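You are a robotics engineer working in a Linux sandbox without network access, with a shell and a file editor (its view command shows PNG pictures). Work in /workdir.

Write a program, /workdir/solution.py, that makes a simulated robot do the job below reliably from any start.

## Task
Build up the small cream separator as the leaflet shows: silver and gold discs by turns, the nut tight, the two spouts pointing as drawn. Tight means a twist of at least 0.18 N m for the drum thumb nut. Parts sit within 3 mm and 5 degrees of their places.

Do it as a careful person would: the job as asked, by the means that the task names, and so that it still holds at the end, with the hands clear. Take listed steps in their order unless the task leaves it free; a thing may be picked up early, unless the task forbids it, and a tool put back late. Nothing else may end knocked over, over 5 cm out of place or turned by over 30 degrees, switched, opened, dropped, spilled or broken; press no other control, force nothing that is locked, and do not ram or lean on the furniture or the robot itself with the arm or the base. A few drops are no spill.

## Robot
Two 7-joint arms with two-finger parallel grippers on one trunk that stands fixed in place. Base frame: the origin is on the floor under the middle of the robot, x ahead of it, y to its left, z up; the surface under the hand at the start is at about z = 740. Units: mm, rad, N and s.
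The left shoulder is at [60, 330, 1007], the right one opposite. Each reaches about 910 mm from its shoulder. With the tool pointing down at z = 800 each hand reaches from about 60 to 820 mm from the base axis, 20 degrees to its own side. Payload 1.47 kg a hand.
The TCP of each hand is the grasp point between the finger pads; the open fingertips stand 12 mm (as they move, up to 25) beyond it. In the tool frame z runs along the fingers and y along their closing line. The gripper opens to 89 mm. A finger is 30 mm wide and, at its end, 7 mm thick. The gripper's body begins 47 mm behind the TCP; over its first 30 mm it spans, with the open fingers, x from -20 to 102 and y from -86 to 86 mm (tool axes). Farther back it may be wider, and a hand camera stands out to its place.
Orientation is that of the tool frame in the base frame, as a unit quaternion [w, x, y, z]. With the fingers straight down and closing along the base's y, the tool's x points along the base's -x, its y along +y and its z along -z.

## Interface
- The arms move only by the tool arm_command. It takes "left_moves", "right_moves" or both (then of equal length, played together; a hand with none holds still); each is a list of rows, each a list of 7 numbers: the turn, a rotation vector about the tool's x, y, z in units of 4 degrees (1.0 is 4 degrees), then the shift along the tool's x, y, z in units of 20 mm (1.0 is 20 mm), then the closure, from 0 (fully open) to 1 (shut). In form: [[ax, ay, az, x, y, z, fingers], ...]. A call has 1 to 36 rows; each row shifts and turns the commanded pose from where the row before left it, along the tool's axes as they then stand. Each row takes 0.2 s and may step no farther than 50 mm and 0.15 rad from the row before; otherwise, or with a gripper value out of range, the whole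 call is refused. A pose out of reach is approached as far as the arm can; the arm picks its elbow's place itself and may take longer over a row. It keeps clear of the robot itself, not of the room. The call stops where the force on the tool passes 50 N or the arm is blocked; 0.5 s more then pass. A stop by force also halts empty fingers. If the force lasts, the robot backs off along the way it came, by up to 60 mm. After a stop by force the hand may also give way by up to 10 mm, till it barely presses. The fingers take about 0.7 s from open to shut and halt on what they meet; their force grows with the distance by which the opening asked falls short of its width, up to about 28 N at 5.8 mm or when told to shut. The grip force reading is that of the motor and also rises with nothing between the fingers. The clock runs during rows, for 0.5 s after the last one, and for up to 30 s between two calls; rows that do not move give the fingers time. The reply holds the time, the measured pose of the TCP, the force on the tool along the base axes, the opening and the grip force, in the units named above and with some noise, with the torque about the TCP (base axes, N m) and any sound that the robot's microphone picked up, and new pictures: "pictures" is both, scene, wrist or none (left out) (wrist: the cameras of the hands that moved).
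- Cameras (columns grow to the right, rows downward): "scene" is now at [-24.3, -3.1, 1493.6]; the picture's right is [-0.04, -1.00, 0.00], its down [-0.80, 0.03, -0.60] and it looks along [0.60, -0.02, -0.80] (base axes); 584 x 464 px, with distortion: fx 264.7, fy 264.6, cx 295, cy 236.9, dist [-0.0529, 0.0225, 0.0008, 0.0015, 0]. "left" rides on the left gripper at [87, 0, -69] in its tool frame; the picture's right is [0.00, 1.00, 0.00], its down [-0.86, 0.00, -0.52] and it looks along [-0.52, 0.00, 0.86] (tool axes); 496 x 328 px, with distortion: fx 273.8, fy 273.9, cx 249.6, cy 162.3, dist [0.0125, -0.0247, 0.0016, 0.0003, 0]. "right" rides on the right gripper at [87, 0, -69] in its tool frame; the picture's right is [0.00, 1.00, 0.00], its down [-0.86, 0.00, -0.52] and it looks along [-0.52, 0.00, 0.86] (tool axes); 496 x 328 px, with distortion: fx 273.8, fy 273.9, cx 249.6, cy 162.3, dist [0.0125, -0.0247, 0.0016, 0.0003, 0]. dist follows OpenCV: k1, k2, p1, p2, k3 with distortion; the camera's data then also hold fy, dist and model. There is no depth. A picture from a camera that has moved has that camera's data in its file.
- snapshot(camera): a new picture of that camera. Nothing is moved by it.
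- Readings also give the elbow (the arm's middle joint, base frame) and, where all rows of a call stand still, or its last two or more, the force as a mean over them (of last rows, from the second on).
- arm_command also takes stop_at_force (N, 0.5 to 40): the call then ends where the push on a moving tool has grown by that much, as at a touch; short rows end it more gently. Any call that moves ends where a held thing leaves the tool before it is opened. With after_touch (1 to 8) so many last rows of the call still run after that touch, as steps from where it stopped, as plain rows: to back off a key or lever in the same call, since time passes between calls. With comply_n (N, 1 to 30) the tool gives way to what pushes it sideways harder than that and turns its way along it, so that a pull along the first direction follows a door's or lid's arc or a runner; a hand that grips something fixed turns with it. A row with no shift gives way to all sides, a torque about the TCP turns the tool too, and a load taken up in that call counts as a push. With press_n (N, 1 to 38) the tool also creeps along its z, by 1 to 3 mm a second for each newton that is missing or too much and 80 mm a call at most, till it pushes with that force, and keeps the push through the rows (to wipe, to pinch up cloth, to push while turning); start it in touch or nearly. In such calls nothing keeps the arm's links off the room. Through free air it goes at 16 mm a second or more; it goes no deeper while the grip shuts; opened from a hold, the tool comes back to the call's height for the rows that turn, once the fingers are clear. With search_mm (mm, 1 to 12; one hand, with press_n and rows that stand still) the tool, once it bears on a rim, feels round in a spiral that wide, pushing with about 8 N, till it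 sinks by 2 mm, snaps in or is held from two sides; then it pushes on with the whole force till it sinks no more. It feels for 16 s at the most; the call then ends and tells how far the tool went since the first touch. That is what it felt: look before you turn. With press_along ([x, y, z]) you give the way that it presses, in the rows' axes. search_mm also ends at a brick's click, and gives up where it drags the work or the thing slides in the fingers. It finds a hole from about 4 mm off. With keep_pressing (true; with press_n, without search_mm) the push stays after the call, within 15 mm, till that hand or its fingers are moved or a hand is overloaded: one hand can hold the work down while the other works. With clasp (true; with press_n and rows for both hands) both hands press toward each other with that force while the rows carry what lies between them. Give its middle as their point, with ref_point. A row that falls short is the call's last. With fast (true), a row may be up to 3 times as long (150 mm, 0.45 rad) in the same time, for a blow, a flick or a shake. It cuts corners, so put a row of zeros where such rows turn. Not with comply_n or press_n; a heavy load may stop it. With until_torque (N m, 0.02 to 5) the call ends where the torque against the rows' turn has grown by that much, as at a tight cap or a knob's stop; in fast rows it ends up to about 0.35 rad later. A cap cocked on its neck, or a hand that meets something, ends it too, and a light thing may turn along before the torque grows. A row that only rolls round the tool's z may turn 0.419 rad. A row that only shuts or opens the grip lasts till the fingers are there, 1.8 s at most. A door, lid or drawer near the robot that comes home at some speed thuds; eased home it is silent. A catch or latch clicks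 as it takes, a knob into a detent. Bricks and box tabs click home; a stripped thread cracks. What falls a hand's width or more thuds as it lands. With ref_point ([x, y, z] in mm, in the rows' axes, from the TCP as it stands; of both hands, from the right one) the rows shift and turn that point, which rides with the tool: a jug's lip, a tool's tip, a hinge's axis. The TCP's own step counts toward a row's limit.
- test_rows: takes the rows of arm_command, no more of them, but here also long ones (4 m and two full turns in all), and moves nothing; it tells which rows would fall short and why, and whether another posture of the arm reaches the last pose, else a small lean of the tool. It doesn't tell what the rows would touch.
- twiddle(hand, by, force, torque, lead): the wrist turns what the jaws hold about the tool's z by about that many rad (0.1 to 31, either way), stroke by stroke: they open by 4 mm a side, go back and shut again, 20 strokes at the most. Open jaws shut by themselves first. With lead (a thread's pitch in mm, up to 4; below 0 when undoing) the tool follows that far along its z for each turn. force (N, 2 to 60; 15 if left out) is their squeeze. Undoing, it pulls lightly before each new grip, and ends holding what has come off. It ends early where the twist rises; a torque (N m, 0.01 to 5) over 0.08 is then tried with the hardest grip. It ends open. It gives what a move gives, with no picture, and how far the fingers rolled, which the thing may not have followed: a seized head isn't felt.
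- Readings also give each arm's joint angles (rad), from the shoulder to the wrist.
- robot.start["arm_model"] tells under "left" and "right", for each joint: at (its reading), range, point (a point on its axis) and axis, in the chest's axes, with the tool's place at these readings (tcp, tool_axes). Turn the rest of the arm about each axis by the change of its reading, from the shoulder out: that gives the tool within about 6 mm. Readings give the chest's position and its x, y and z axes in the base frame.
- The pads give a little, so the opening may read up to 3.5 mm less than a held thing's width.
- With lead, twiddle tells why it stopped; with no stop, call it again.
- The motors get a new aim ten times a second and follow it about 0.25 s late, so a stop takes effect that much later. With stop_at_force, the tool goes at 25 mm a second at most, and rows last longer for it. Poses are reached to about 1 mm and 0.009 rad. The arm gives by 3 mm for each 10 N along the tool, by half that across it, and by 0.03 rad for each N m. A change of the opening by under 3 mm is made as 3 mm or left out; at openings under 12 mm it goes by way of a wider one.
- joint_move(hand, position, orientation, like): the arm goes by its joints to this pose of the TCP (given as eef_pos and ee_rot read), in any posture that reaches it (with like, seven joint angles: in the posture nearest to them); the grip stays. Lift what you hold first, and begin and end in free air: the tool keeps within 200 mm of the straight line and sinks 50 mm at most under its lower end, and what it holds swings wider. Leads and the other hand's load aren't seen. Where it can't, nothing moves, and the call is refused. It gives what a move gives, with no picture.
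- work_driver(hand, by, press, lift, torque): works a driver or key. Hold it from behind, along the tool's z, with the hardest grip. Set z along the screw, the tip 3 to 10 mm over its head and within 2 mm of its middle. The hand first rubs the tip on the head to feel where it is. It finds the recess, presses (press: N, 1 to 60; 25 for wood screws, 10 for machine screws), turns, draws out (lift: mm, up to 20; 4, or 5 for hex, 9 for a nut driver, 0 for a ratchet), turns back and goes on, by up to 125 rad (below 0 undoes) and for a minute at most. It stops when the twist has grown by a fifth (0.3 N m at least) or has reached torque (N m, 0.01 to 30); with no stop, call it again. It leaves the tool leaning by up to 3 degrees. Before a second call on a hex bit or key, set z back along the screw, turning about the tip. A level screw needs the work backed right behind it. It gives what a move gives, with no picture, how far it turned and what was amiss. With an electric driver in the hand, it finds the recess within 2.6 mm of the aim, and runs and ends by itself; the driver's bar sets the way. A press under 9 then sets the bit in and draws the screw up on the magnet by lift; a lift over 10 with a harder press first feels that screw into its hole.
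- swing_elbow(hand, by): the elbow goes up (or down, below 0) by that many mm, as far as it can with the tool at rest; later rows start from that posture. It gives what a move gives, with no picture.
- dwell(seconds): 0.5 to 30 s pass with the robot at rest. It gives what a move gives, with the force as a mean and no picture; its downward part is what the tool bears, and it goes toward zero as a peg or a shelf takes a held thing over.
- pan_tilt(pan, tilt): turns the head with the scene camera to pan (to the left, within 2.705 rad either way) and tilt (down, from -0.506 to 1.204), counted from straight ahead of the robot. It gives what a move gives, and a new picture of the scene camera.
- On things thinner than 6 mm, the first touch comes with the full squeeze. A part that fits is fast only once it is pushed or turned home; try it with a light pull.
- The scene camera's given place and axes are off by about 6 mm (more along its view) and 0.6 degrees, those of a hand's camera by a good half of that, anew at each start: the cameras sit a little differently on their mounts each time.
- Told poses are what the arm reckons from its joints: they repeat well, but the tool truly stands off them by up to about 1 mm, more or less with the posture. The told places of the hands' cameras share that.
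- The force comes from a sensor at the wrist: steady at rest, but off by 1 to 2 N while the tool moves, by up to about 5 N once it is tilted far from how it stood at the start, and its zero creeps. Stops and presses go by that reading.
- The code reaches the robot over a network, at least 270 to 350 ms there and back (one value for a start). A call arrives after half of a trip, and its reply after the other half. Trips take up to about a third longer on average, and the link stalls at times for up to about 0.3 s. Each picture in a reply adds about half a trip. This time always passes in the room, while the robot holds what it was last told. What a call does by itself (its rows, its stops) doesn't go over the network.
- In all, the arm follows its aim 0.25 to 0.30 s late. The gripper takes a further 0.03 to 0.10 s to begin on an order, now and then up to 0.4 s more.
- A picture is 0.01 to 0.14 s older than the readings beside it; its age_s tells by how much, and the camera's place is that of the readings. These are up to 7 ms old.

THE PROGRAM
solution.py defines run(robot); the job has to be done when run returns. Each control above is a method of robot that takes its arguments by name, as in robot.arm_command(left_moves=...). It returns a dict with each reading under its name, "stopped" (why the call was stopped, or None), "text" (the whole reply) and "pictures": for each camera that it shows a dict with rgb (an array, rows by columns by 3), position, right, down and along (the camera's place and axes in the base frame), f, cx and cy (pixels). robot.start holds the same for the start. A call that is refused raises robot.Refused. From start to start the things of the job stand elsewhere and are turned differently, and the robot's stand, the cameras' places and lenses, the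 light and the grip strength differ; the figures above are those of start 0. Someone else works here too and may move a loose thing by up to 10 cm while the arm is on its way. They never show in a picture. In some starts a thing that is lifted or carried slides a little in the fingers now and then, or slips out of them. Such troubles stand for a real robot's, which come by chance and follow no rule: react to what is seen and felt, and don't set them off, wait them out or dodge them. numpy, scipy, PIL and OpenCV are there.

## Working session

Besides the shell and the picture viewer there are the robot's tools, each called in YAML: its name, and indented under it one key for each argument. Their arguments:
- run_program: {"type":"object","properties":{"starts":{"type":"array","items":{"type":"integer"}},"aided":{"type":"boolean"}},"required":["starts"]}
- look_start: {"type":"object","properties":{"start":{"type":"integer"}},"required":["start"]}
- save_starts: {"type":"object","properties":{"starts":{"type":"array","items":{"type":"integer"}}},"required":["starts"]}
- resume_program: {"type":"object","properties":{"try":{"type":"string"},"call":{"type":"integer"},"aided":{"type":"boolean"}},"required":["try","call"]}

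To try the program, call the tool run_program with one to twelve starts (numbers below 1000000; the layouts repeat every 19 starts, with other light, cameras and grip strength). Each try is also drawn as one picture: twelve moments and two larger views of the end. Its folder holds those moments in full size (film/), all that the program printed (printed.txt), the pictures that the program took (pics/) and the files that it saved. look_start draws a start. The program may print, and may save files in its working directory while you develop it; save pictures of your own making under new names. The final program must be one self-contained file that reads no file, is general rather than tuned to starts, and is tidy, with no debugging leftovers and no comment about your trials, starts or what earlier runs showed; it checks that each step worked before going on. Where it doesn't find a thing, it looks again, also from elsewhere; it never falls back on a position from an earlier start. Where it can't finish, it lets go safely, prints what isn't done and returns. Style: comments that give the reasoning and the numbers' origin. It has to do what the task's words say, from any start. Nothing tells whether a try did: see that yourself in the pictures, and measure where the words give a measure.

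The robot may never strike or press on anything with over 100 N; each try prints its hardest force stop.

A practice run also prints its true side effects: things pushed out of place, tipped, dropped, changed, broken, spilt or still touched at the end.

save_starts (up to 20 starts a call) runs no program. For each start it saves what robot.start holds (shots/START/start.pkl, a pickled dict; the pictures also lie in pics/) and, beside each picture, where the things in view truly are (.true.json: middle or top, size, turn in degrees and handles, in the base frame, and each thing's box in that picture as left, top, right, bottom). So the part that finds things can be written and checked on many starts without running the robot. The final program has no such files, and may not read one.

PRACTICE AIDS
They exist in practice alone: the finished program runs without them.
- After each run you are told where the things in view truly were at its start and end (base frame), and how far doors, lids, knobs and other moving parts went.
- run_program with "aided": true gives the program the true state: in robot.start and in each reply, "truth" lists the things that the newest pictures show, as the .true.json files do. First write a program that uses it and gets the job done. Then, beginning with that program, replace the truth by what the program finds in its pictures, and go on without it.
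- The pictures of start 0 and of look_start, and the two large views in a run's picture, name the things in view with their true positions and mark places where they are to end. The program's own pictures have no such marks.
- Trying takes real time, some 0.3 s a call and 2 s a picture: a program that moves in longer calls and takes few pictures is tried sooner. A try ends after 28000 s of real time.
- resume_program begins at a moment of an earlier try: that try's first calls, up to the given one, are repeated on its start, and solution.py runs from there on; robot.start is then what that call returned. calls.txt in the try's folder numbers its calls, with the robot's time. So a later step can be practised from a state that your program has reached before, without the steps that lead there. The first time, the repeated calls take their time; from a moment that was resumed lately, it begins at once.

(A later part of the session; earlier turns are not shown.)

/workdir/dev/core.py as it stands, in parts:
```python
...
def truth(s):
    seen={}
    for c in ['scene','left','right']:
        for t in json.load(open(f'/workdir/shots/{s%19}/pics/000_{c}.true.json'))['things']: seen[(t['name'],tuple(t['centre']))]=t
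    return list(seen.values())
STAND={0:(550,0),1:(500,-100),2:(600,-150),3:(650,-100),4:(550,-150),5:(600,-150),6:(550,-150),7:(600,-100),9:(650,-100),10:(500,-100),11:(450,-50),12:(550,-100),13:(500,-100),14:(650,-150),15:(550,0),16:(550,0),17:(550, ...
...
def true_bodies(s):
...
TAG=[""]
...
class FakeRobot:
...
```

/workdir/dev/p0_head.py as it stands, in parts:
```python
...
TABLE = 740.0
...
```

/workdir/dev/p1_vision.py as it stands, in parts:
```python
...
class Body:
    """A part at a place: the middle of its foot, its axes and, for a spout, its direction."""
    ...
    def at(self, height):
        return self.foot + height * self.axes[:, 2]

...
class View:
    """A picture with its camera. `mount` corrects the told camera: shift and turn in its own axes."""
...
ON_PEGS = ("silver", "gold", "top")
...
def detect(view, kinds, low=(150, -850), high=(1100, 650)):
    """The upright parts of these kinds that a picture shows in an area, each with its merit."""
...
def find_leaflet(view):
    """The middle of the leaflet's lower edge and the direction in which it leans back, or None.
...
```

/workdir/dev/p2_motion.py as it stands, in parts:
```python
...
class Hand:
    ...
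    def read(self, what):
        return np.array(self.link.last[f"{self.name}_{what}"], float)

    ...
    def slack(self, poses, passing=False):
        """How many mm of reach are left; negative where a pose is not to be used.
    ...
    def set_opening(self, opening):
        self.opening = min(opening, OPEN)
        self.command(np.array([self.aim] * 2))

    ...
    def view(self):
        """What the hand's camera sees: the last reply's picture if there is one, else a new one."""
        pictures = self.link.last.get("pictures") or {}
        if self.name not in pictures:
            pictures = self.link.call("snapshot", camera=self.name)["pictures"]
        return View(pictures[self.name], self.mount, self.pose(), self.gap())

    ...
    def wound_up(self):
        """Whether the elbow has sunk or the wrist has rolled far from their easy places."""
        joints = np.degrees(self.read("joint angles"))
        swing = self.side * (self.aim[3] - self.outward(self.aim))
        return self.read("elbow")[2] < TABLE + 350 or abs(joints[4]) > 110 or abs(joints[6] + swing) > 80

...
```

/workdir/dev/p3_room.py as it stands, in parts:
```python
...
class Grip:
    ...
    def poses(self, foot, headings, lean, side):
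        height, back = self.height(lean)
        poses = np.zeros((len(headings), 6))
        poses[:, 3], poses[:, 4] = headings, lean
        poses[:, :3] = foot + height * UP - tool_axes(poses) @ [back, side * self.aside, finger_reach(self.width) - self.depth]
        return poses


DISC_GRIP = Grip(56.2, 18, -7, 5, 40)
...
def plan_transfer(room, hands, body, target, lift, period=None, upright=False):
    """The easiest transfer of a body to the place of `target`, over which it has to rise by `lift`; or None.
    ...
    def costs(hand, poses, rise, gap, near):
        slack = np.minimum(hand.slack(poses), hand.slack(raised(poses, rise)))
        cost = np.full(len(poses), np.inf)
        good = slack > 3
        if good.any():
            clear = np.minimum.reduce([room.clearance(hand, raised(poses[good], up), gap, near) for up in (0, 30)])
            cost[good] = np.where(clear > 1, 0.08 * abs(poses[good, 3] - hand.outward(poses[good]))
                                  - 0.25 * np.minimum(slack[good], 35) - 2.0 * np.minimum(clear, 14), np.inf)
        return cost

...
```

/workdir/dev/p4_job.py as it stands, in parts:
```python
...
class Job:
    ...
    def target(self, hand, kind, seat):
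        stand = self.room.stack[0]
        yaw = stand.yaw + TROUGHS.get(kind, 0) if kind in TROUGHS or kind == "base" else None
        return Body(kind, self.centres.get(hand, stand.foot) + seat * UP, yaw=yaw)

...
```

```bash
cd /workdir/dev; cat p4_job.py hook.py core.py
```

```text
# The leaflet's steps, each with the height over the table at which the part's foot comes to rest.
STEPS = [("base", 93.0), ("silver", 106.0), ("gold", 110.5), ("silver", 115.0), ("gold", 119.5), ("silver", 124.0),
         ("top", 129.0), ("hood", 102.0), ("nut", 162.0), ("milk", 104.0), ("cream", 134.0), ("chamber", 164.0),
         ("float", 180.0), ("tank", 204.0)]
SURVEY = {"left": [(430, 300), (760, 270)], "right": [(420, -150), (460, -520), (720, -470), (760, -120)]}


class Job:
    def __init__(self, robot):
        self.link, self.room = Link(robot), Room()
        self.hands = [Hand(self.link, "left"), Hand(self.link, "right")]
        self.centres = {}

    def go(self, hand, goal, look=False):
        """Move there past everything, once the other arm is out of the way."""
        for other in self.hands:
            if other is not hand and np.linalg.norm(other.aim[:3] - other.home()[:3]) > 30:
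                self.travel(other, other.home())
        self.travel(hand, goal, look)
        return hand.view() if look else None

    def travel(self, hand, goal, look=False):
        gap = max(hand.gap(), hand.opening)
        way = self.room.route(hand, hand.aim, goal, gap, hand.load)
        if way is None:
            raise Trouble(f"no free way for the {hand.name} hand")
        if not hand.move(*way, **({"pictures": "wrist"} if look else {})):
            raise Trouble(f"the {hand.name} hand was stopped on its way")

    def viewpoint(self, hand, point, distance, lean=31, swing=0):
        """The pose nearest to the wanted one that looks at a point, is in reach and is clear; or None."""
        choices = [(abs(tilt - lean) + 0.3 * abs(turn - swing) + 60 * abs(far - 1),
                    hand.sighting(point, far * distance, hand.outward(point) + turn, tilt))
                   for tilt in (0, 10, 20, 31, 40, 50) for turn in range(-120, 121, 20) for far in (0.85, 1, 1.2)]
        poses = np.array([pose for _, pose in sorted(choices, key=lambda choice: choice[0])])
        poses = poses[hand.slack(poses) > 5]
        if len(poses):
            poses = poses[self.room.clearance(hand, poses, max(hand.gap(), hand.opening)) > 22]
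        return poses[0] if len(poses) else None

    def find_stand(self):
        TAG[0] = "scene"
        for pan, tilt in ((-0.1, 0.92), (0.3, 0.85), (-0.5, 0.85), (0.0, 0.7)):
            view = View(self.link.call("pan_tilt", pan=pan, tilt=tilt)["pictures"]["scene"])
            stand = max(detect(view, ["stand"]), key=lambda body: body.merit, default=None)
            leaflet = find_leaflet(view)
            dbg("scene", stand and stand.foot, stand and stand.merit, leaflet)
            if stand is not None and stand.merit > 0.58 and leaflet is not None:
                self.room.note_leaflet(*leaflet)
                self.room.stack = [stand]
                return
        raise Trouble("the stand and the leaflet were not found")

    def calibrate(self, hand):
        """Look at the stand from several sides; returns the view from afar with the close ones."""
        TAG[0] = "cal"
        stand = self.room.stack[0]
        far = self.go(hand, self.viewpoint(hand, stand.at(60), 400), look=True)
        stand = locate(far, stand, grid(40, 1.5), [3, 3, 1, UPRIGHT, UPRIGHT])
        poses = [self.viewpoint(hand, stand.at(105), 180, lean, swing)
                 for lean, swing in ((40, -60), (0, -80), (0, 0), (40, 0), (40, 60), (0, 80))]
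        views = [self.go(hand, pose, look=True) for pose in poses if pose is not None]
        hand.mount, stand, quality = calibrate(views, stand)
        dbg("cal", hand.name, len(views), hand.mount[:3], np.degrees(hand.mount[3:]), stand.foot, quality)
        if len(views) < 4 or quality < 0.6:
            raise Trouble(f"the {hand.name} camera could not be set by the stand")
        far.remount(hand.mount)
        self.centres[hand] = stand.foot
        self.room.stack[0].foot = stand.foot
        return [far, *views]

    def survey(self, hand, spots):
        TAG[0] = "survey"
        poses = [self.viewpoint(hand, np.r_[spot, TABLE], 450) for spot in spots]
        return [self.go(hand, pose, look=True) for pose in poses if pose is not None]

    def take_stock(self, views):
        """Sort out what these pictures show: large parts first, and no two in one place."""
        wanted = [kind for kind, _ in STEPS[len(self.room.stack) - 1:]]
        found = []
        for view in views:
            for body in detect(view, [kind for kind in SHAPES if kind in wanted]):
                if body.kind in TROUGHS:
                    body.yaw, plainness = trough_direction(view, body)
                    body.merit *= min(1.0, 0.4 + 0.7 * plainness)
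                found.append(body)
        self.room.loose = []
        for kind in SHAPES:
            for body in sorted(found, key=lambda body: -body.merit):
                if (body.kind == kind and kind in wanted and body.merit > 0.6
                        and not any(overlap(body, other) for other in self.room.loose + self.room.stack[:1])):
                    self.room.loose.append(body)
                    wanted.remove(kind)
        self.room.pegs = [body.foot for body in self.room.loose if body.foot[2] > TABLE + 10]
        self.room.surveyed = True
        dbg("stock", *[f"{b.kind}{np.round(b.foot).astype(int)}{b.merit:.2f}" for b in self.room.loose], "missing", wanted)

    def prepare(self):
        for hand in self.hands:
            hand.unwind(hand.home())
        self.find_stand()
        wide, close = [], []
        for hand in self.hands[::-1]:
            hand.opening = 0
            views = self.calibrate(hand)
            wide += views[:1] + self.survey(hand, SURVEY[hand.name])
            close += views
        self.room.stack[0].yaw = crank_direction(close, self.room.stack[0])
        dbg("crank", self.room.stack[0].yaw)
        self.take_stock(wide)

    def neighbours(self, body):
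        return [other for other in self.room.loose + self.room.stack
                if other is not body and np.linalg.norm(other.foot[:2] - body.foot[:2]) < 220]

    def read_socket(self, base):
        TAG[0] = "marks"
        for hand in sorted(self.hands, key=lambda hand: np.linalg.norm(base.foot - hand.shoulder)):
            for side in (1, -1):
                point = base.at(40) + 100 * toward(hand.outward(base.foot) + 90 * side)
                pose = self.viewpoint(hand, point, 200, 20)
                if pose is None:
                    continue
                view = self.go(hand, pose, look=True)
                seen = locate(view, base, grid(6, 1), [2, 2, 0.5, UPRIGHT, UPRIGHT], self.neighbours(base))
                yaw, plainness = socket_direction(view, seen, self.neighbours(base))
                dbg("marks", seen.merit, yaw, plainness)
                if seen.merit > 0.55 and plainness > 0.08:
                    base.yaw = yaw
                    return
        raise Trouble("the drum base's marks were not seen")

    def pick(self, body, transfer):
        hand, grip = transfer.hand, GRIPS[body.kind]
        TAG[0] = "look"
        hand.opening = grip.opening
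        view = self.go(hand, raised(transfer.pick, LOOK_RISE), look=True)
        seen = locate(view, body, grid(8, 1), [2, 2, 0.4, UPRIGHT, UPRIGHT], self.neighbours(body))
        dbg("look", body.kind, seen.foot - body.foot, seen.merit, colouring(view, seen), "free", fit(view, seen, [3, 3, 3, .05, .05]).foot - seen.foot)
        if seen.merit < 0.5:
            raise Trouble(f"the {body.kind} is not where it was")
        pose = transfer.pick + np.r_[seen.foot[:2] - body.foot[:2], 0, 0, 0, 0]
        body.foot[:2] = seen.foot[:2]
        TAG[0] = "down"
        hand.move(raised(pose, LOOK_RISE - 10), settle=0)
        if not hand.move(pose, step=5, stop_at_force=8, pictures="wrist"):
            raise Trouble(f"the fingers met something over the {body.kind}")
        view = hand.view()
        seen = locate(view, body, grid(3, 1), [1, 1, 0.4, UPRIGHT, UPRIGHT])
        dbg("down", seen.foot - body.foot, seen.merit, "free", fit(view, seen, [3, 3, 3, .05, .05]).foot - seen.foot)
        hand.set_opening(0)
        dbg("gap", hand.gap(), hand.read("finger_force"), hand.read("wrist_force"))
        if abs(hand.gap() - grip.width) > 5:
            raise Trouble(f"the {body.kind} is not between the fingers")
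        hand.hold(body, hand.pose())
        self.room.loose.remove(body)
        TAG[0] = "lift"
        hand.move(raised(pose, 30), step=10, pictures="wrist")
        self.check_load(hand)

    def check_load(self, hand):
        """Find the held part anew in the hand's picture."""
        view, grip = hand.view(), GRIPS[hand.load.kind]
        expected = hand.carried(view.tool)
        shifts = grid(6, 1) @ tool_axes(view.tool)[:, [0, 2, 1]].T
        seen = locate(view, expected, shifts, [1, 1, 1, 0.04, 0.04], pivot=grip.height(view.tool[4])[0])
        dbg("held", (seen.foot - expected.foot), "tip", np.degrees(seen.axes[:2, 2]), seen.merit, hand.gap(), hand.read("wrist_force"))
        if seen.merit > 0.5:
            hand.hold(seen, view.tool)
        return view

    def placing(self, hand, target, heading):
        """The tool pose that stands the held part upright at the target."""
        pose = np.r_[0, 0, 0, heading, hand.aim[4:]]
        upright = Rotation.align_vectors([UP], [hand.carried(pose).axes[:, 2]])[0].as_matrix()
        pose = pose_of(pose[:3], upright @ tool_axes(pose), heading)
        pose[:3] = target.foot - hand.carried(pose).foot
        return pose

    def target(self, hand, kind, seat):
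        stand = self.room.stack[0]
        yaw = stand.yaw + TROUGHS.get(kind, 0) if kind in TROUGHS or kind == "base" else None
        return Body(kind, self.centres.get(hand, stand.foot) + seat * UP, yaw=yaw)

    def top(self):
        return max(body.at(body.shape.height)[2] for body in self.room.stack)

    def inspect(self, hand, target):
        TAG[0] = "check"
        view = self.go(hand, self.viewpoint(hand, target.at(target.shape.height), 190, 0), look=True)
        rim = [body for body in self.room.stack if body.shape.radius > 50][-1]
        around = [body for body in self.room.stack if body.shape.radius > 50]
        ref = fit(view, Body(rim.kind, np.r_[target.foot[:2], rim.foot[2]]), [1, 1, 1, UPRIGHT, UPRIGHT], [target])
        shifts = (grid(2, 1) + np.arange(-12, 13)[:, None, None] * UP).reshape(-1, 3)
        seen = locate(view, target, shifts, [1, 1, 3, 0.02, 0.02], around)
        dbg("check", target.kind, seen.foot - target.foot, "z", seen.foot[2] - TABLE, "tip", seen.tip_angle(), seen.merit, "ref", ref.foot - np.r_[target.foot[:2], rim.foot[2]], target.kind in TROUGHS and trough_direction(view, seen))
        return seen

    def install(self, kind, seat):
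        grip = GRIPS[kind]
        body = next(body for body in self.room.loose if body.kind == kind)
        if kind == "base":
            self.read_socket(body)
        target = self.target(None, kind, seat)
        lift = max(self.top() + 22 - target.foot[2], 30)
        period = 90 if kind == "base" else 360 if kind in TROUGHS else None
        transfer = plan_transfer(self.room, self.hands, body, target, lift, period, kind == "nut")
        if transfer is None:
            raise Trouble(f"no hand can bring the {kind} over")
        hand = transfer.hand
        dbg("=====", kind, hand.name, transfer.pick, transfer.place, transfer.cost)
        self.pick(body, transfer)
        target = self.target(hand, kind, seat)
        TAG[0] = "hover"
        self.go(hand, raised(self.placing(hand, target, transfer.place[3]), lift), look=True)
        self.check_load(hand)
        pose = self.placing(hand, target, transfer.place[3])
        TAG[0] = "place"
        hand.move(raised(pose, lift - 8), pictures="wrist")
        stop = max(0, TABLE + 113 - grip.low - target.foot[2], 5) if kind in ON_PEGS else -4
        done = hand.move(raised(pose, max(stop, 0) + 14), step=4, stop_at_force=5, settle=0)
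        done = done and hand.move(raised(pose, stop), step=1.2, stop_at_force=4, pictures="wrist")
        dbg("placed", done, hand.carried(hand.pose()).foot - target.foot, hand.read("wrist_force"), hand.gap())
        if kind == "nut":
            TAG[0] = "nut"
            for _ in range(2):
                reply = self.link.call("twiddle", hand=hand.name, by=31.0, force=15, torque=0.26, lead=2.0)
                dbg(reply["stopped"], reply["fingers rolled"], hand.pose())
                hand.view()
                if reply["stopped"]:
                    break
            hand.aim = hand.pose()
        hand.set_opening(grip.width + 12)
        hand.load = None
        self.room.stack.append(target)
        hand.move(raised(hand.aim, 30), step=10)
        seen = self.inspect(hand, target)
        if seen.merit > 0.5:
            target.foot[2] = seen.foot[2]


def run(robot):
    job = Job(robot)
    job.prepare()
    for kind, seat in STEPS:
        job.install(kind, seat)
    for hand in job.hands:
        job.travel(hand, hand.home())


# ---- development wrapper ----
import pickle, traceback, time
LOG = []
TAG = [""]
DBG = open("dbg.txt", "w")
class Spy:
    def __init__(s, robot):
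        s._r = robot; s.start = robot.start; s.Refused = robot.Refused; s.n = 0
    def __getattr__(s, name):
        def f(**k):
            r = getattr(s._r, name)(**k); s.n += 1
            rec = {a: b for a, b in r.items() if a != "pictures"}
            rec["pictures"] = {c: {a: (cv2.imencode(".png", b)[1] if a == "rgb" else b) for a, b in p.items()} for c, p in (r.get("pictures") or {}).items()}
            LOG.append(dict(n=s.n, call=name, args=k, rep=rec, tag=TAG[0]))
            if "out of reach" in r["text"]:
                dbg("  SHORT", [l[:230] for l in r["text"].split("\n") if "out of reach" in l])
            odd = [l for l in r["text"].split("\n") if not l.startswith(("left", "right", "chest", "head pan", "time_s", "fingers rolled", "strokes", "picture")) and "as much as was asked" not in l]
            if odd: dbg("  TEXT", name, [l[:200] for l in odd])
            return r
        return f
def dbg(*a):
    print(f"[{len(LOG)}]", *[np.round(v, 2) if isinstance(v, (np.ndarray, float, np.floating)) else v for v in a], file=DBG, flush=True)
np.set_printoptions(suppress=True, linewidth=200)
_run = run
def run(robot):
    try:
        _run(Spy(robot))
    except Exception:
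        dbg(traceback.format_exc()); print(traceback.format_exc()[-200:])
    finally:
        pickle.dump(LOG, open("log.pkl", "wb"))
        print("calls", len(LOG), "cpu", round(time.process_time(), 1))
from lg import *
for f in sorted(glob.glob('/workdir/dev/p[0-9]_*.py')): exec(compile(open(f).read(),f,'exec'))
def tool_of(rep,h):
    p=np.array(rep[h+'_eef_pos'],float); return pose_of(p,Rotation.from_quat(np.roll(rep[h+'_ee_rot'],-1)).as_matrix(),0)
def views(L,tag=None,mounts={}):
    out=[]; last={}
    for e in L:
        last={**last,**e['rep']}
        for c,p in e['rep']['pictures'].items():
            if tag is None or e['tag']==tag:
                v=View(p) if c=='scene' else View(p,mounts.get(c,np.zeros(6)),tool_of(last,c),last[c+'_finger_gap'])
                v.cam=c; v.n=e['n']; out.append(v)
    return out
def truth(s):
    seen={}
    for c in ['scene','left','right']:
        for t in json.load(open(f'/workdir/shots/{s%19}/pics/000_{c}.true.json'))['things']: seen[(t['name'],tuple(t['centre']))]=t
    return list(seen.values())
STAND={0:(550,0),1:(500,-100),2:(600,-150),3:(650,-100),4:(550,-150),5:(600,-150),6:(550,-150),7:(600,-100),9:(650,-100),10:(500,-100),11:(450,-50),12:(550,-100),13:(500,-100),14:(650,-150),15:(550,0),16:(550,0),17:(550,-50),18:(600,-100)}
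SURV=[1,3,4,5,6,7,9,10,11,13,16,18]
def overlay(v,bodies,sc=3,half=None,centre=None,blockers=(),color=(0,255,255)):
    im=cv2.resize(v.rgb.clip(0,255).astype(np.uint8),None,fx=sc,fy=sc,interpolation=cv2.INTER_CUBIC)
    for b in bodies:
        pts,_,_,_=visible_outline(v,b,blockers)
        for p in (v.project(b.world(pts))+.5)*sc-.5:
            cv2.circle(im,tuple(int(x) for x in np.round(p)),0 if sc<3 else 1,color,-1)
    if half:
        c=v.project((bodies[0].at(bodies[0].shape.height*.8) if centre is None else centre)[None])[0]*sc
        im=cv2.getRectSubPix(im,(int(2*half*sc),int(2*half*sc)),tuple(float(x) for x in np.round(c)))
    return im
NAMES={'drum base':'base','cone disc':'silver','top disc':'top','drum hood':'hood','milk spout':'milk','cream spout':'cream','float chamber':'chamber','float':'float','milk tank':'tank','drum thumb nut':'nut'}
def true_bodies(s):
    out=[]
    for t in truth(s):
        if t['name'] in NAMES:
            k=NAMES[t['name']]; f=np.r_[t['centre'][:2],t['foot_top_z'][0]]
            if k in('milk','cream'): f=f-33*toward(t['yaw'])
            out.append(Body(k,f,yaw=t['yaw']))
    if s%19 in STAND: out.append(Body('stand',[*STAND[s%19],740],yaw=0))
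    return out
TAG=[""]
def dbg(*a): print(*[np.round(v,1) if isinstance(v,(np.ndarray,float,np.floating)) else v for v in a])
STAND[8]=None
class FakeRobot:
    def __init__(s,n): s.start=pickle.load(open(f'/workdir/shots/{n%19}/start.pkl','rb'))
```

```bash
cd /workdir/dev; sed -n 278,322p p1_vision.py; cat lg.py r3.py rz.py; ls ../runs | tail -20; ls ../shots
```

```text
def fit(view, body, spread, blockers=(), pivot=0.0):
    """Refine a body's place on the picture's edges. `spread`: expected error in x, y, z (mm) and tip (rad).

    Glare and blur make a part look up to 0.3 mm larger or smaller. That is
    solved for too, or it would be taken for a change of distance.
    """
    step = np.zeros(6)
    for window in (2.0, 1.4, 1.2):
        now = body.shifted(step, pivot)
        points, tangents, _, _ = visible_outline(view, now, blockers)
        if len(points) < 12:
            break
        outward = np.cross(tangents, UP)
        found, normals, strength = view.edges(now.world(points + step[5] * outward), tangents @ now.axes.T, window)
        weights = strength / (strength + 6)

        def misses(trial):
            drawn = view.project(body.shifted(trial, pivot).world(points + trial[5] * outward))
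            return ((drawn - found) * normals).sum(1) * weights

        step = solve(misses, step, np.r_[spread, 0.3], window / 4)
    return body.shifted(step, pivot)


def locate(view, body, shifts, spread, blockers=(), tries=3, pivot=0.0):
    """Try these shifts of a body, refine the best few that lie well apart, and keep the one that matches best."""
    points, tangents, _, _ = visible_outline(view, body, blockers)
    best = body.shifted(np.zeros(5))
    if len(points) < 12:
        return best
    thinned = slice(None, None, 1 + len(points) // 160)
    votes = view.alignment(body.world(points[thinned]), tangents[thinned] @ body.axes.T, shifts).mean(1)
    for _ in range(tries):
        shift = shifts[votes.argmax()]
        found = fit(view, body.shifted(np.r_[shift, 0, 0]), spread, blockers, pivot=pivot)
        found.merit = match(view, found, blockers)
        best = max(best, found, key=lambda one: one.merit)
        votes[np.linalg.norm(shifts - shift, axis=1) < 2.5] = -1
        if best.merit > 0.85 or votes.max() < 0:
            break
    return best


def calibrate(views, stand):
    """The camera's true seat on the hand, and the stand's place, from several views of the stand.
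import os; os.environ['OMP_NUM_THREADS']='1'; os.environ['OPENBLAS_NUM_THREADS']='1'
import pickle,glob,json,numpy as np,cv2
from PIL import Image
np.set_printoptions(precision=2,suppress=True,linewidth=200)
def rundir(r):
    r=str(r); a,_,b=r.partition(':'); return glob.glob(f'/workdir/runs/{int(a):03d}_start{b or "*"}')[0]
def load(r):
    L=pickle.load(open(rundir(r)+'/log.pkl','rb'))
    for e in L:
        for p in e['rep']['pictures'].values(): p['rgb']=cv2.imdecode(p['rgb'],1)
    return L
def sheet(ims,out,cols,labels=None):
    H=max(i.shape[0] for i in ims);W=max(i.shape[1] for i in ims)
    ims=[np.ascontiguousarray(np.pad(i,((0,H-i.shape[0]),(0,W-i.shape[1]),(0,0)))) for i in ims]
    for i,l in zip(ims,labels or []): cv2.putText(i,str(l),(3,15),0,.5,(255,0,255),2)
    while len(ims)%cols: ims.append(ims[0]*0)
    Image.fromarray(np.vstack([np.hstack(ims[i:i+cols]) for i in range(0,len(ims),cols)])).save(out)
if __name__=='__main__':
    import sys
    # lg.py run sel scale cols [crop]
    L=load(sys.argv[1]); sel=sys.argv[2].split(','); sc=float(sys.argv[3]); cols=int(sys.argv[4])
    rng=[range(int(s.split('-')[0]),int(s.split('-')[1])+1) for s in sel if '-' in s]
    crop=[int(v) for v in sys.argv[5].split(',')] if len(sys.argv)>5 else None
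    ims=[];lab=[]
    for e in L:
        if e['tag'] in sel or str(e['n']) in sel or any(e['n'] in r for r in rng):
            for c,p in e['rep']['pictures'].items():
                im=p['rgb']
                if crop: im=im[crop[1]:crop[3],crop[0]:crop[2]]
                ims.append(cv2.resize(im,None,fx=sc,fy=sc,interpolation=cv2.INTER_CUBIC if sc>=1 else cv2.INTER_AREA)); lab.append(f"{e['n']} {e['tag']}")
    sheet(ims,'/workdir/tmp/a.png',cols,lab)
from core import *
import sys
job=Job(FakeRobot(3)); np.set_printoptions(precision=0)
for e in load(sys.argv[1]):
    for h in job.hands:
        if (h.name+'_moves' in e['args'] or e['args'].get('hand')==h.name) and e['tag'] in sys.argv[2].split(','):
            p=tool_of(e['rep'],h.name); p[3]=h.outward(p)+wrap(p[3]-h.outward(p))
            w,el,bend,turn=h.posture(p[None]); J=np.degrees(e['rep'][h.name+'_joint angles'])
            print(e['n'],h.name[0],e['tag'],p[:5],'J',J,'elb',np.array(e['rep'][h.name+'_elbow']),el[0])
from core import *
import sys
def rzmap(pairs,rmax,z0,z1,st=.25):
    R=np.arange(2,rmax,st); Z=np.arange(z0,z1,.5); A=np.arange(0,360,10.); acc=np.zeros((len(Z),len(R)))
    for v,b in pairs:
        P=b.world(R[None,:,None,None]*toward(A)+Z[:,None,None,None]*UP); T=toward(A+90)@b.axes.T
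        n=v.normals(P,T); px=v.project(P).reshape(len(Z),-1,2); n=n.reshape(len(Z),-1,2)
        d=np.linalg.norm(v.sample(v.rgb,px+.5*n,cv2.INTER_CUBIC)-v.sample(v.rgb,px-.5*n,cv2.INTER_CUBIC),axis=2)*v.sample(v.clear,px,0)
        acc+=(d/(d+15)).reshape(len(Z),len(R),-1).mean(2)
    acc/=len(pairs)
    pk=(acc==ndimage.maximum_filter(acc,(9,5)))&(acc>.6*acc.max())
    print(sorted([(float(R[j]),float(Z[i]),round(float(acc[i,j]),2)) for i,j in zip(*np.nonzero(pk))],key=lambda t:-t[2])[:10])
    return cv2.applyColorMap(cv2.resize((acc[::-1]/acc.max()*255).astype(np.uint8),None,fx=2,fy=4),cv2.COLORMAP_TURBO)[...,::-1]
if __name__=='__main__':
    M=pickle.load(open('mounts.pkl','rb')); D={}
    for s in SURV:
        L=load(f'7:{s}'); B=true_bodies(s); mm={h:M[s,h] for h in('left','right')}
        for v in views(L,'survey',mm)+views(L,'cal',mm):
            for b in B:
                if b.kind not in('cream','milk','chamber','tank','stand'): continue
                if visible_outline(v,b,[o for o in B if o is not b and np.linalg.norm(o.foot-b.foot)<200])[3]<.5: continue
                D.setdefault(b.kind,[]).append((v,fit(v,b,[2,2,.5,1e-4,1e-4])))
    ims=[]
    for k,p in D.items():
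        print(k,len(p)); h=SHAPES[k].height; ims.append(rzmap(p[:90],SHAPES[k].radius+5,-3 if h<60 else h-45,h+8))
    sheet(ims,'/workdir/tmp/a.png',3,list(D))
006_start14
007_start1
007_start10
007_start11
007_start13
007_start16
007_start18
007_start3
007_start4
007_start5
007_start6
007_start7
007_start9
008_start0
009_start1
009_start2
009_start3
009_start6
009_start7
009_start9
0
1
10
11
12
13
14
15
16
17
18
2
3
4
5
6
7
8
9
```

```bash
cd /workdir; cat runs/008_start0/dbg.txt 2>/dev/null | head -5; cat runs/008_start0/printed.txt | cut -c1-220 | head -150
```

```text
[3] scene [548.94  -0.65 740.18] 0.91 (array([ 750., -217.,  740.]), np.float64(0.0))
[10] cal right 6 [-1.6   1.62 -7.82] [-0.05  0.   -0.06] [549.73   0.47 739.43] 0.93
[22] cal left 6 [ 1.67 -3.6  -2.4 ] [-0.13 -0.1  -0.06] [549.96  -0.04 739.76] 0.93
[24] crank 0.0
[24] stock tank[798 233 739]0.84 milk[ 407 -186  740]0.97 cream[ 622 -115  740]1.00 chamber[ 493 -397  740]0.98 hood[409 -40 740]1.00 base[410 113 740]0.92 top[514 395 762]0.98 silver[484 313 762]1.00 silver[402 342 762]
[25] marks 0.92 74.0 0.22
[25] ===== base left [409.78 113.04 808.9  -41.78   0.     0.  ] [549.96  -0.04 903.97 -25.78   0.     0.  ] -71.73
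[26] look base [-0.29 -0.84 -0.56] 0.78 0.93 free [-0.42  0.34 -1.4 ]
[28] down [-0.18 -0.14 -0.76] 0.76 free [-0.23  0.22 -0.52]
[29] gap 13.9 28.3 [0.2 0.3 0.2]
[30] held [-0.72 -0.17 -1.39] tip [0.12 0.24] 0.84 13.9 [ 0.   0.  -0.8]
[31] held [ 0.11 -0.03 -0.1 ] tip [-0.2   0.07] 0.85 13.9 [ 0.   0.1 -0.7]
[34] placed False [-0.5   0.29 -1.46] [-0.3 -0.1  0.6] 13.9
[37] check base [-0.96  0.64 -3.04] z 91.72 tip 0.1 0.93 ref [-0.31 -0.09 -0.52] False
[37] ===== silver right [485.43 309.13 781.59 106.57  32.     0.  ] [548.87  -3.84 860.41  73.97  32.     0.  ] -34.68
[39] look silver [-0.61  1.27 -0.24] 0.98 0.93 free [ 0.1  -0.19 -0.95]
[41] down [ 0.32  0.36 -0.63] 0.96 free [ 0.05 -0.12 -0.41]
[42] gap 55.7 28.5 [-0.1 -0.7  0.1]
[43] held [-0.77 -0.45 -1.72] tip [-0.24  0.26] 0.81 55.7 [-0.3 -0.7 -0.2]
[44] held [-0.65  0.25  0.94] tip [ 1.08 -0.69] 0.91 55.7 [ 0.2 -0.5 -0.4]
[47] placed True [ 0.33  0.22 20.05] [ 0.  -0.3 -0.2] 55.7
[50] check silver [0.6  0.73 5.14] z 105.57 tip 0.19 0.76 ref [ 0.17 -0.02 -0.25] False
[50] ===== gold right [456.5  226.59 781.57 114.82  32.     0.  ] [548.87  -3.84 864.41  73.97  32.     0.  ] -45.44
[51] look gold [-0.56  1.18 -0.23] 1.0 1.0 free [ 0.1  -0.21 -1.01]
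[53] down [ 0.07  0.25 -0.58] 0.98 free [ 0.07 -0.14 -0.41]
[54] gap 53.9 27.5 [-0.2 -0.6  0.4]
[55] held [ 0.39 -0.14 -0.89] tip [-0.86  0.16] 0.99 53.9 [ 0.  -0.6  0.2]
[56] held [-0.19  0.27 -0.11] tip [ 0.03 -0.2 ] 0.89 53.9 [-0.1 -0.4 -0.2]
[59] placed True [ 1.48  1.   15.93] [-0.2 -0.4  0. ] 53.9
[62] check gold [-0.37  0.57  3.93] z 108.36 tip 0.08 0.78 ref [-0.04  0.13 -0.36] False
[62] ===== silver left [401.58 342.42 777.03   2.12   0.     0.  ] [549.96  -0.04 863.81 -33.95   0.     0.  ] -34.77
[64] look silver [-1.    0.16 -0.31] 0.99 0.99 free [-0.26  0.   -0.45]
[66] down [-0.27  0.33 -0.76] 0.99 free [-0.19 -0.01 -0.2 ]
[67] gap 55.1 27.8 [0.1 0.2 0.3]
[68] held [-0.59 -0.7  -0.85] tip [0.07 0.98] 1.0 55.1 [-0.1  0.2  0. ]
[69] held [ 0.74 -0.48 -0.01] tip [0.24 0.36] 0.98 55.1 [-0.1  0.2  0.2]
[72] placed True [ 0.78 -0.17 10.96] [-0.1  0.1  0.4] 55.1
[75] check silver [ 0.77 -0.3   6.43] z 115.19 tip 0.37 0.76 ref [-0.39 -0.   -0.58] False
[75] ===== gold left [430.48 426.39 781.16 -65.6   24.     0.  ] [549.32   1.26 872.   -63.95  24.     0.  ] -49.44
[76] look gold [-0.09  0.08 -0.15] 0.95 0.99 free [-0.09  0.23 -0.71]
[78] down [-0.16  0.15 -0.6 ] 0.97 free [-0.05  0.13 -0.3 ]
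[79] gap 53.9 27.9 [-0.7  0.6  0. ]
[80] held [-0.5   0.33 -0.49] tip [0.47 0.09] 0.95 53.9 [-0.7  0.5 -0.3]
[81] held [-0.06 -0.1   0.21] tip [-0.35  0.16] 0.94 53.9 [-0.7  0.6  0. ]
[84] placed False [ 0.13 -0.82  9.38] [-0.9  0.6  0.6] 53.9
[87] check gold [-1.26  0.25  4.25] z 117.01 tip 0.7 0.75 ref [-0.37 -0.25 -0.58] False
[87] ===== silver right [373.02 260.04 780.27  22.11  16.     0.  ] [550.85   0.55 875.09  33.97  16.     0.  ] -55.68
[89] look silver [ 0.09  1.2  -0.41] 0.98 1.0 free [-0.42 -0.17 -1.15]
[91] down [-0.34  0.25 -1.01] 0.98 free [-0.21 -0.09 -0.4 ]
[92] gap 54.5 27.9 [ 0.3 -0.4 -0.7]
[93] held [-0.69 -0.59 -1.07] tip [-0.17  0.62] 0.95 54.5 [ 0.1 -0.4 -0.8]
[94] held [0.18 0.11 0.18] tip [-0.18  0.52] 0.96 54.5 [ 0.3 -0.5 -0.7]
[97] placed False [0.88 0.25 9.62] [ 0.  -0.4  0.2] 54.5
[100] check silver [ 0.36 -0.33  7.43] z 123.85 tip 0.08 0.8 ref [ 0.01  0.05 -0.63] False
[100] ===== top left [513.64 395.41 804.06   8.23   0.     0.  ] [549.96  -0.04 903.04 -33.95   0.     0.  ] -72.66
[102] look top [-0.02  0.74 -0.39] 0.94 0.96 free [-0.91 -0.15 -1.8 ]
[104] down [-0.58 -0.19 -0.86] 0.98 free [-0.43 -0.07 -0.59]
[105] gap 22.3 28.1 [0.  0.2 0.3]
[106] held [-0.93 -1.31 -1.18] tip [-0.1   0.26] 0.93 22.3 [-0.1  0.3  0.3]
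[107] held [ 0.91 -0.63  0.42] tip [0.13 0.18] 0.89 22.3 [-0.1  0.1  0.3]
[110] placed False [ 0.12 -0.42  8.06] [-0.3  0.1  1.2] 22.3
[113] check top [ 0.91 -0.64  8.61] z 129.37 tip 0.11 0.78 ref [-0.2  -0.19 -0.45] False
[113] ===== hood left [408.78 -39.69 775.43 -46.65   0.     0.  ] [549.96  -0.04 877.19 -33.95   0.     0.  ] -73.25
[114] look hood [-0.15 -0.51 -0.27] 0.99 0.99 free [-0.17  0.14 -0.13]
[116] down [-0.38  0.17 -0.53] 0.99 free [ 0.07 -0.05 -0.19]
[117] gap 67.3 27.9 [-0.1  0.3  0.4]
[118] held [-0.4  -0.05 -0.88] tip [-0.3   0.02] 1.0 67.3 [-0.2  0.2 -0.5]
[119] held [-0.25  0.07  0.34] tip [-0.08  0.2 ] 1.0 67.3 [-0.3  0.3 -0.6]
[122] placed False [-0.1  -0.01  0.61] [-0.4  0.2  0.7] 67.3
[125] check hood [-0.42 -0.01  0.89] z 102.64 tip 0.26 0.89 ref [-0.53 -0.18 -0.36] False
[125] ===== nut left [524.73 149.45 766.69 -21.21   0.     0.  ] [549.96  -0.04 928.46 -33.95   0.     0.  ] -73.25
[126] look nut [-0.34 -0.8  -0.07] 1.0 1.0 free [-0.43  0.2  -0.93]
[128] down [ 0.08 -0.03 -0.29] 1.0 free [-0.74  0.35 -0.82]
[129] gap 26.4 27.8 [-0.1  0.3  0.3]
[130] held [-2.82  0.54 -2.92] tip [ 1.16 -0.64] 0.96 26.4 [-0.3  0.3 -0.1]
[131] held [ 0.21 -0.13  0.03] tip [ 0.17 -0.22] 0.99 26.4 [-0.1  0.1 -0.1]
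[134] placed False [ 0.2  -0.09  8.58] [-0.5  0.3  0.4] 26.4
[135] time_s: 488.2
left_eef_pos: [549.5, 2.5, 935.3]
left_ee_rot: [0.005, 0.018, 1.0, -0.013]
left_wrist_force: [0.0, 0.2, 0.3]
left_mean force: [-0.07, -0.1, 0.12]
left_torque: [-0.02, 0.0, 0.01]
left_finger_gap: 40.3
left_finger_force: 0.0
left_joint angles: [-0.213, 0.674, 1.075, 1.569, -0.604, 1.244, -2.225]
left_elbow: [268.2, 328.1, 1220.0]
right_eef_pos: [342.3, -561.7, 1071.5]
right_ee_rot: [0.002, 0.94, -0.341, -0.003]
right_wrist_force: [0.5, -0.4, -0.7]
right_mean force: [0.42, -0.48, -0.56]
right_torque: [0.07, 0.07, 0.01]
right_finger_gap: 68.4
right_finger_force: 0.0
right_joint angle [ 549.5     2.5   935.3  -182.05   -0.6     1.48]
[137] time_s: 536.8
left_eef_pos: [549.2, 3.6, 933.6]
left_ee_rot: [0.002, -0.261, 0.965, -0.016]
left_wrist_force: [0.0, 0.3, 0.1]
left_mean force: [-0.05, 0.16, 0.06]
left_torque: [-0.03, -0.01, 0.0]
left_finger_gap: 39.1
left_finger_force: 0.1
left_joint angles: [0.023, 0.496, 0.696, 1.604, -0.325, 1.136, -1.824]
left_elbow: [234.0, 292.0, 1246.0]
right_eef_pos: [342.3, -561.7, 1071.5]
right_ee_rot: [0.002, 0.94, -0.341, -0.003]
right_wrist_force: [-0.1, -0.7, -0.5]
right_mean force: [-0.04, -0.62, -0.48]
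right_torque: [0.12, -0.01, 0.01]
right_finger_gap: 68.4
right_finger_force: 0.1
right_joint [ 549.2     3.6   933.6  -149.74    0.26    1.83]
[139] time_s: 573.8
left_eef_pos: [548.9, 2.7, 932.6]
left_ee_rot: [-0.004, -0.667, 0.745, -0.021]
left_wrist_force: [-0.2, 0.1, 0.1]
left_mean force: [-0.14, 0.18, 0.06]
left_torque: [-0.01, -0.03, 0.0]
left_finger_gap: 39.7
left_finger_force: 0.1
left_joint angles: [0.19, 0.435, 0.476, 1.627, -0.201, 1.093, -0.967]
left_elbow: [217.9, 275.0, 1253.1]
right_eef_pos: [342.4, -561.7, 1071.6]
right_ee_rot: [0.002, 0.94, -0.341, -0.003]
right_wrist_force: [-0.1, -0.3, -0.7]
right_mean force: [-0.13, -0.32, -0.77]
right_torque: [0.04, -0.03, 0.0]
right_finger_gap: 68.4
right_finger_force: 0.0
right_joint [548.9    2.7  932.6  -96.35   1.95   1.49]
[143] check nut [-1.62  1.11 -1.94] z 159.82 tip 0.44 0.95 ref [-0.04  0.05 -0.24] False
[143] ===== milk right [ 378.08 -140.04  787.45   32.57    0.      0.  ] [ 602.37  -14.27  893.02 -105.18    0.      0.  ] -59.78
[145] look milk [-1.38  0.38 -0.42] 0.92 1.0 free [-0.04 -0.16 -0.21]
[147] down [-0.1   0.36 -0.81] 0.96 free [-0.07 -0.28 -0.25]
[148] gap 5.5 27.0 [-0.3 -0.4 -0.6]
[149] held [ 0.06  0.81 -1.58] tip [ 0.43 -0.24] 0.97 5.5 [-0.2 -0.5 -1.1]
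[150] held [-0.1   1.25 -0.15] tip [-0.46 -0.03] 0.96 5.5 [-0.3 -0.2 -1.1]
[153] placed False [-0.44  0.06 -2.7 ] [-0.2 -0.5 -0.3] 5.5
[156] check milk [-0.57  0.6  -1.94] z 103.49 tip 0.73 0.86 ref [-0.64  0.78 -1.51] (np.float64(137.25), np.float64(0.8571428571428572))
[156] ===== cream right [ 632.24 -168.42  787.08   10.94    0.      0.  ] [596.72 -27.65 925.02  59.44   0.     0.  ] -69.74
[157] look cream [-0.34 -0.44 -0.45] 0.97 1.0 free [-0.16  0.2  -0.28]
[159] down [ 0.19  0.15 -0.31] 0.92 free [-0.32  0.32 -0.41]
[160] gap 5.2 26.8 [ 0.  -0.5 -0.4]
[161] held [ 1.34  0.21 -1.21] tip [ 0.01 -0.06] 0.95 5.2 [-0.2 -0.3 -1.4]
[162] held [ 0.41  0.17 -0.12] tip [-0.27  0.17] 0.96 5.2 [-0.3 -0.4 -1.2]
[165] placed True [-0.01  0.37 -4.72] [-0.5 -0.9  2.4] 5.2
[168] check cream [-0.22  0.03 -4.51] z 132.92 tip 0.21 1.0 ref [0.65 0.41 0.43] (np.float64(-137.0), np.float64(0.35714285714285715))
[168] ===== chamber right [ 492.3  -342.89  793.76    1.22    0.      0.  ] [519.62  44.99 963.52  33.97   0.     0.  ] -72.19
[169] look chamber [-1.65 -0.11 -0.58] 1.0 0.92 free [-0.05 -0.07 -0.13]
```

View /workdir/start0/pics/000_scene.png

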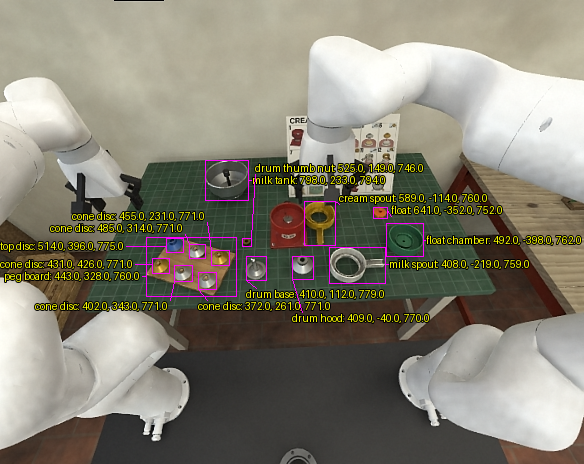

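```bash
cd /workdir/dev; python3 - <<'E'
import re
s=open('p3_room.py').read()
s=s.replace("""                                  - 0.25 * np.minimum(slack[good], 35) - 2.0 * np.minimum(clear, 14), np.inf)""",
"""                                  + 0.04 * np.maximum(-hand.side * poses[good, 1], 0)
                                  - 0.25 * np.minimum(slack[good], 35) - 2.0 * np.minimum(clear, 10), np.inf)""")
open('p3_room.py','w').write(s)
s=open('p2_motion.py').read()
s=s.replace("abs(joints[6] + swing) > 80","abs(joints[6] - swing) > 80")
open('p2_motion.py','w').write(s)
s=open('p4_job.py').read()
s=s.replace("""        transfer = plan_transfer(self.room, self.hands, body, target, lift, period, kind == "nut")
""","""        stop = max(TABLE + 120 - target.foot[2], 6) if grip is DISC_GRIP else -4
        transfer = plan_transfer(self.room, self.hands, body, Body(kind, target.at(max(stop, 0)), yaw=target.yaw), lift - max(stop, 0), period, kind == "nut")
""")
s=s.replace("""        stop = max(0, TABLE + 113 - grip.low - target.foot[2], 5) if kind in ON_PEGS else -4
""","")
s=s.replace("""        hand.set_opening(0)
""","""        hand.set_opening(0)
        TAG[0] = "shut"
        hand.view()
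""")
open('p4_job.py','w').write(s)
s=open('core.py').read()
s=s.replace("if s%19 in STAND: out","if STAND.get(s%19): out")
open('core.py','w').write(s)
E
grep -n "stand\|separator" ../shots/8/pics/000_scene.true.json | head -5
python3 - <<'E'
import sys; sys.path.insert(0,'/workdir/dev')
from core import *
print([(t['name'],t['centre']) for t in truth(8)])
r=FakeRobot(8)
v=View(r.start['pictures']['scene']); b=detect(v,['stand']); print([(x.foot,x.merit) for x in b], find_leaflet(v))
for s in range(19):
    v=View(FakeRobot(s).start['pictures']['scene']); print(s,find_leaflet(v),len(true_bodies(s)))
E
```

```text
[('drum base', [734.0, -29.0, 779.0]), ('cone disc', [505.0, 100.0, 771.0]), ('cone disc', [420.0, 191.0, 771.0]), ('cone disc', [414.0, 15.0, 771.0]), ('cone disc', [502.0, 12.0, 771.0]), ('cone disc', [417.0, 103.0, 771.0]), ('top disc', [508.0, 188.0, 775.0]), ('drum hood', [486.0, -93.0, 770.0]), ('milk spout', [517.0, -273.0, 759.0]), ('cream spout', [709.0, -299.0, 759.0]), ('float chamber', [532.0, -549.0, 762.0]), ('float', [723.0, -524.0, 752.0]), ('milk tank', [715.0, 322.0, 794.0]), ('drum thumb nut', [607.0, 30.0, 746.0]), ('peg board', [461.0, 101.0, 760.0])]
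[(array([595.58, -96.66, 740.16]), 0.7587440381558029)] (array([1056.,  161.,  740.]), np.float64(-2.0))
0 (array([ 753., -217.,  740.]), np.float64(0.0)) 15
1 (array([ 714., -433.,  740.]), np.float64(-2.0)) 15
2 (array([1071.,   41.,  740.]), np.float64(-1.0)) 15
3 (array([ 906., -361.,  740.]), np.float64(0.0)) 15
4 (array([ 741., -361.,  740.]), np.float64(0.0)) 15
5 (array([1086.,   68.,  740.]), np.float64(0.0)) 15
6 (array([ 753., -517.,  740.]), np.float64(-2.0)) 15
7 (array([ 822., -412.,  740.]), np.float64(-7.0)) 15
8 (array([1056.,  161.,  740.]), np.float64(-2.0)) 14
9 (array([1116.,  107.,  740.]), np.float64(1.0)) 15
10 (array([ 696., -487.,  740.]), np.float64(-2.0)) 15
11 (array([ 657., -328.,  740.]), np.float64(8.0)) 15
12 (array([ 765., -418.,  740.]), np.float64(2.0)) 15
13 (array([ 729., -343.,  740.]), np.float64(-1.0)) 15
14 (array([1107.,   68.,  740.]), np.float64(-1.0)) 15
15 (array([ 756., -253.,  740.]), np.float64(5.0)) 15
16 (array([999., 269., 740.]), np.float64(1.0)) 15
17 (array([1050.,  167.,  740.]), np.float64(0.0)) 15
18 (array([1062.,   71.,  740.]), np.float64(1.0)) 15
```

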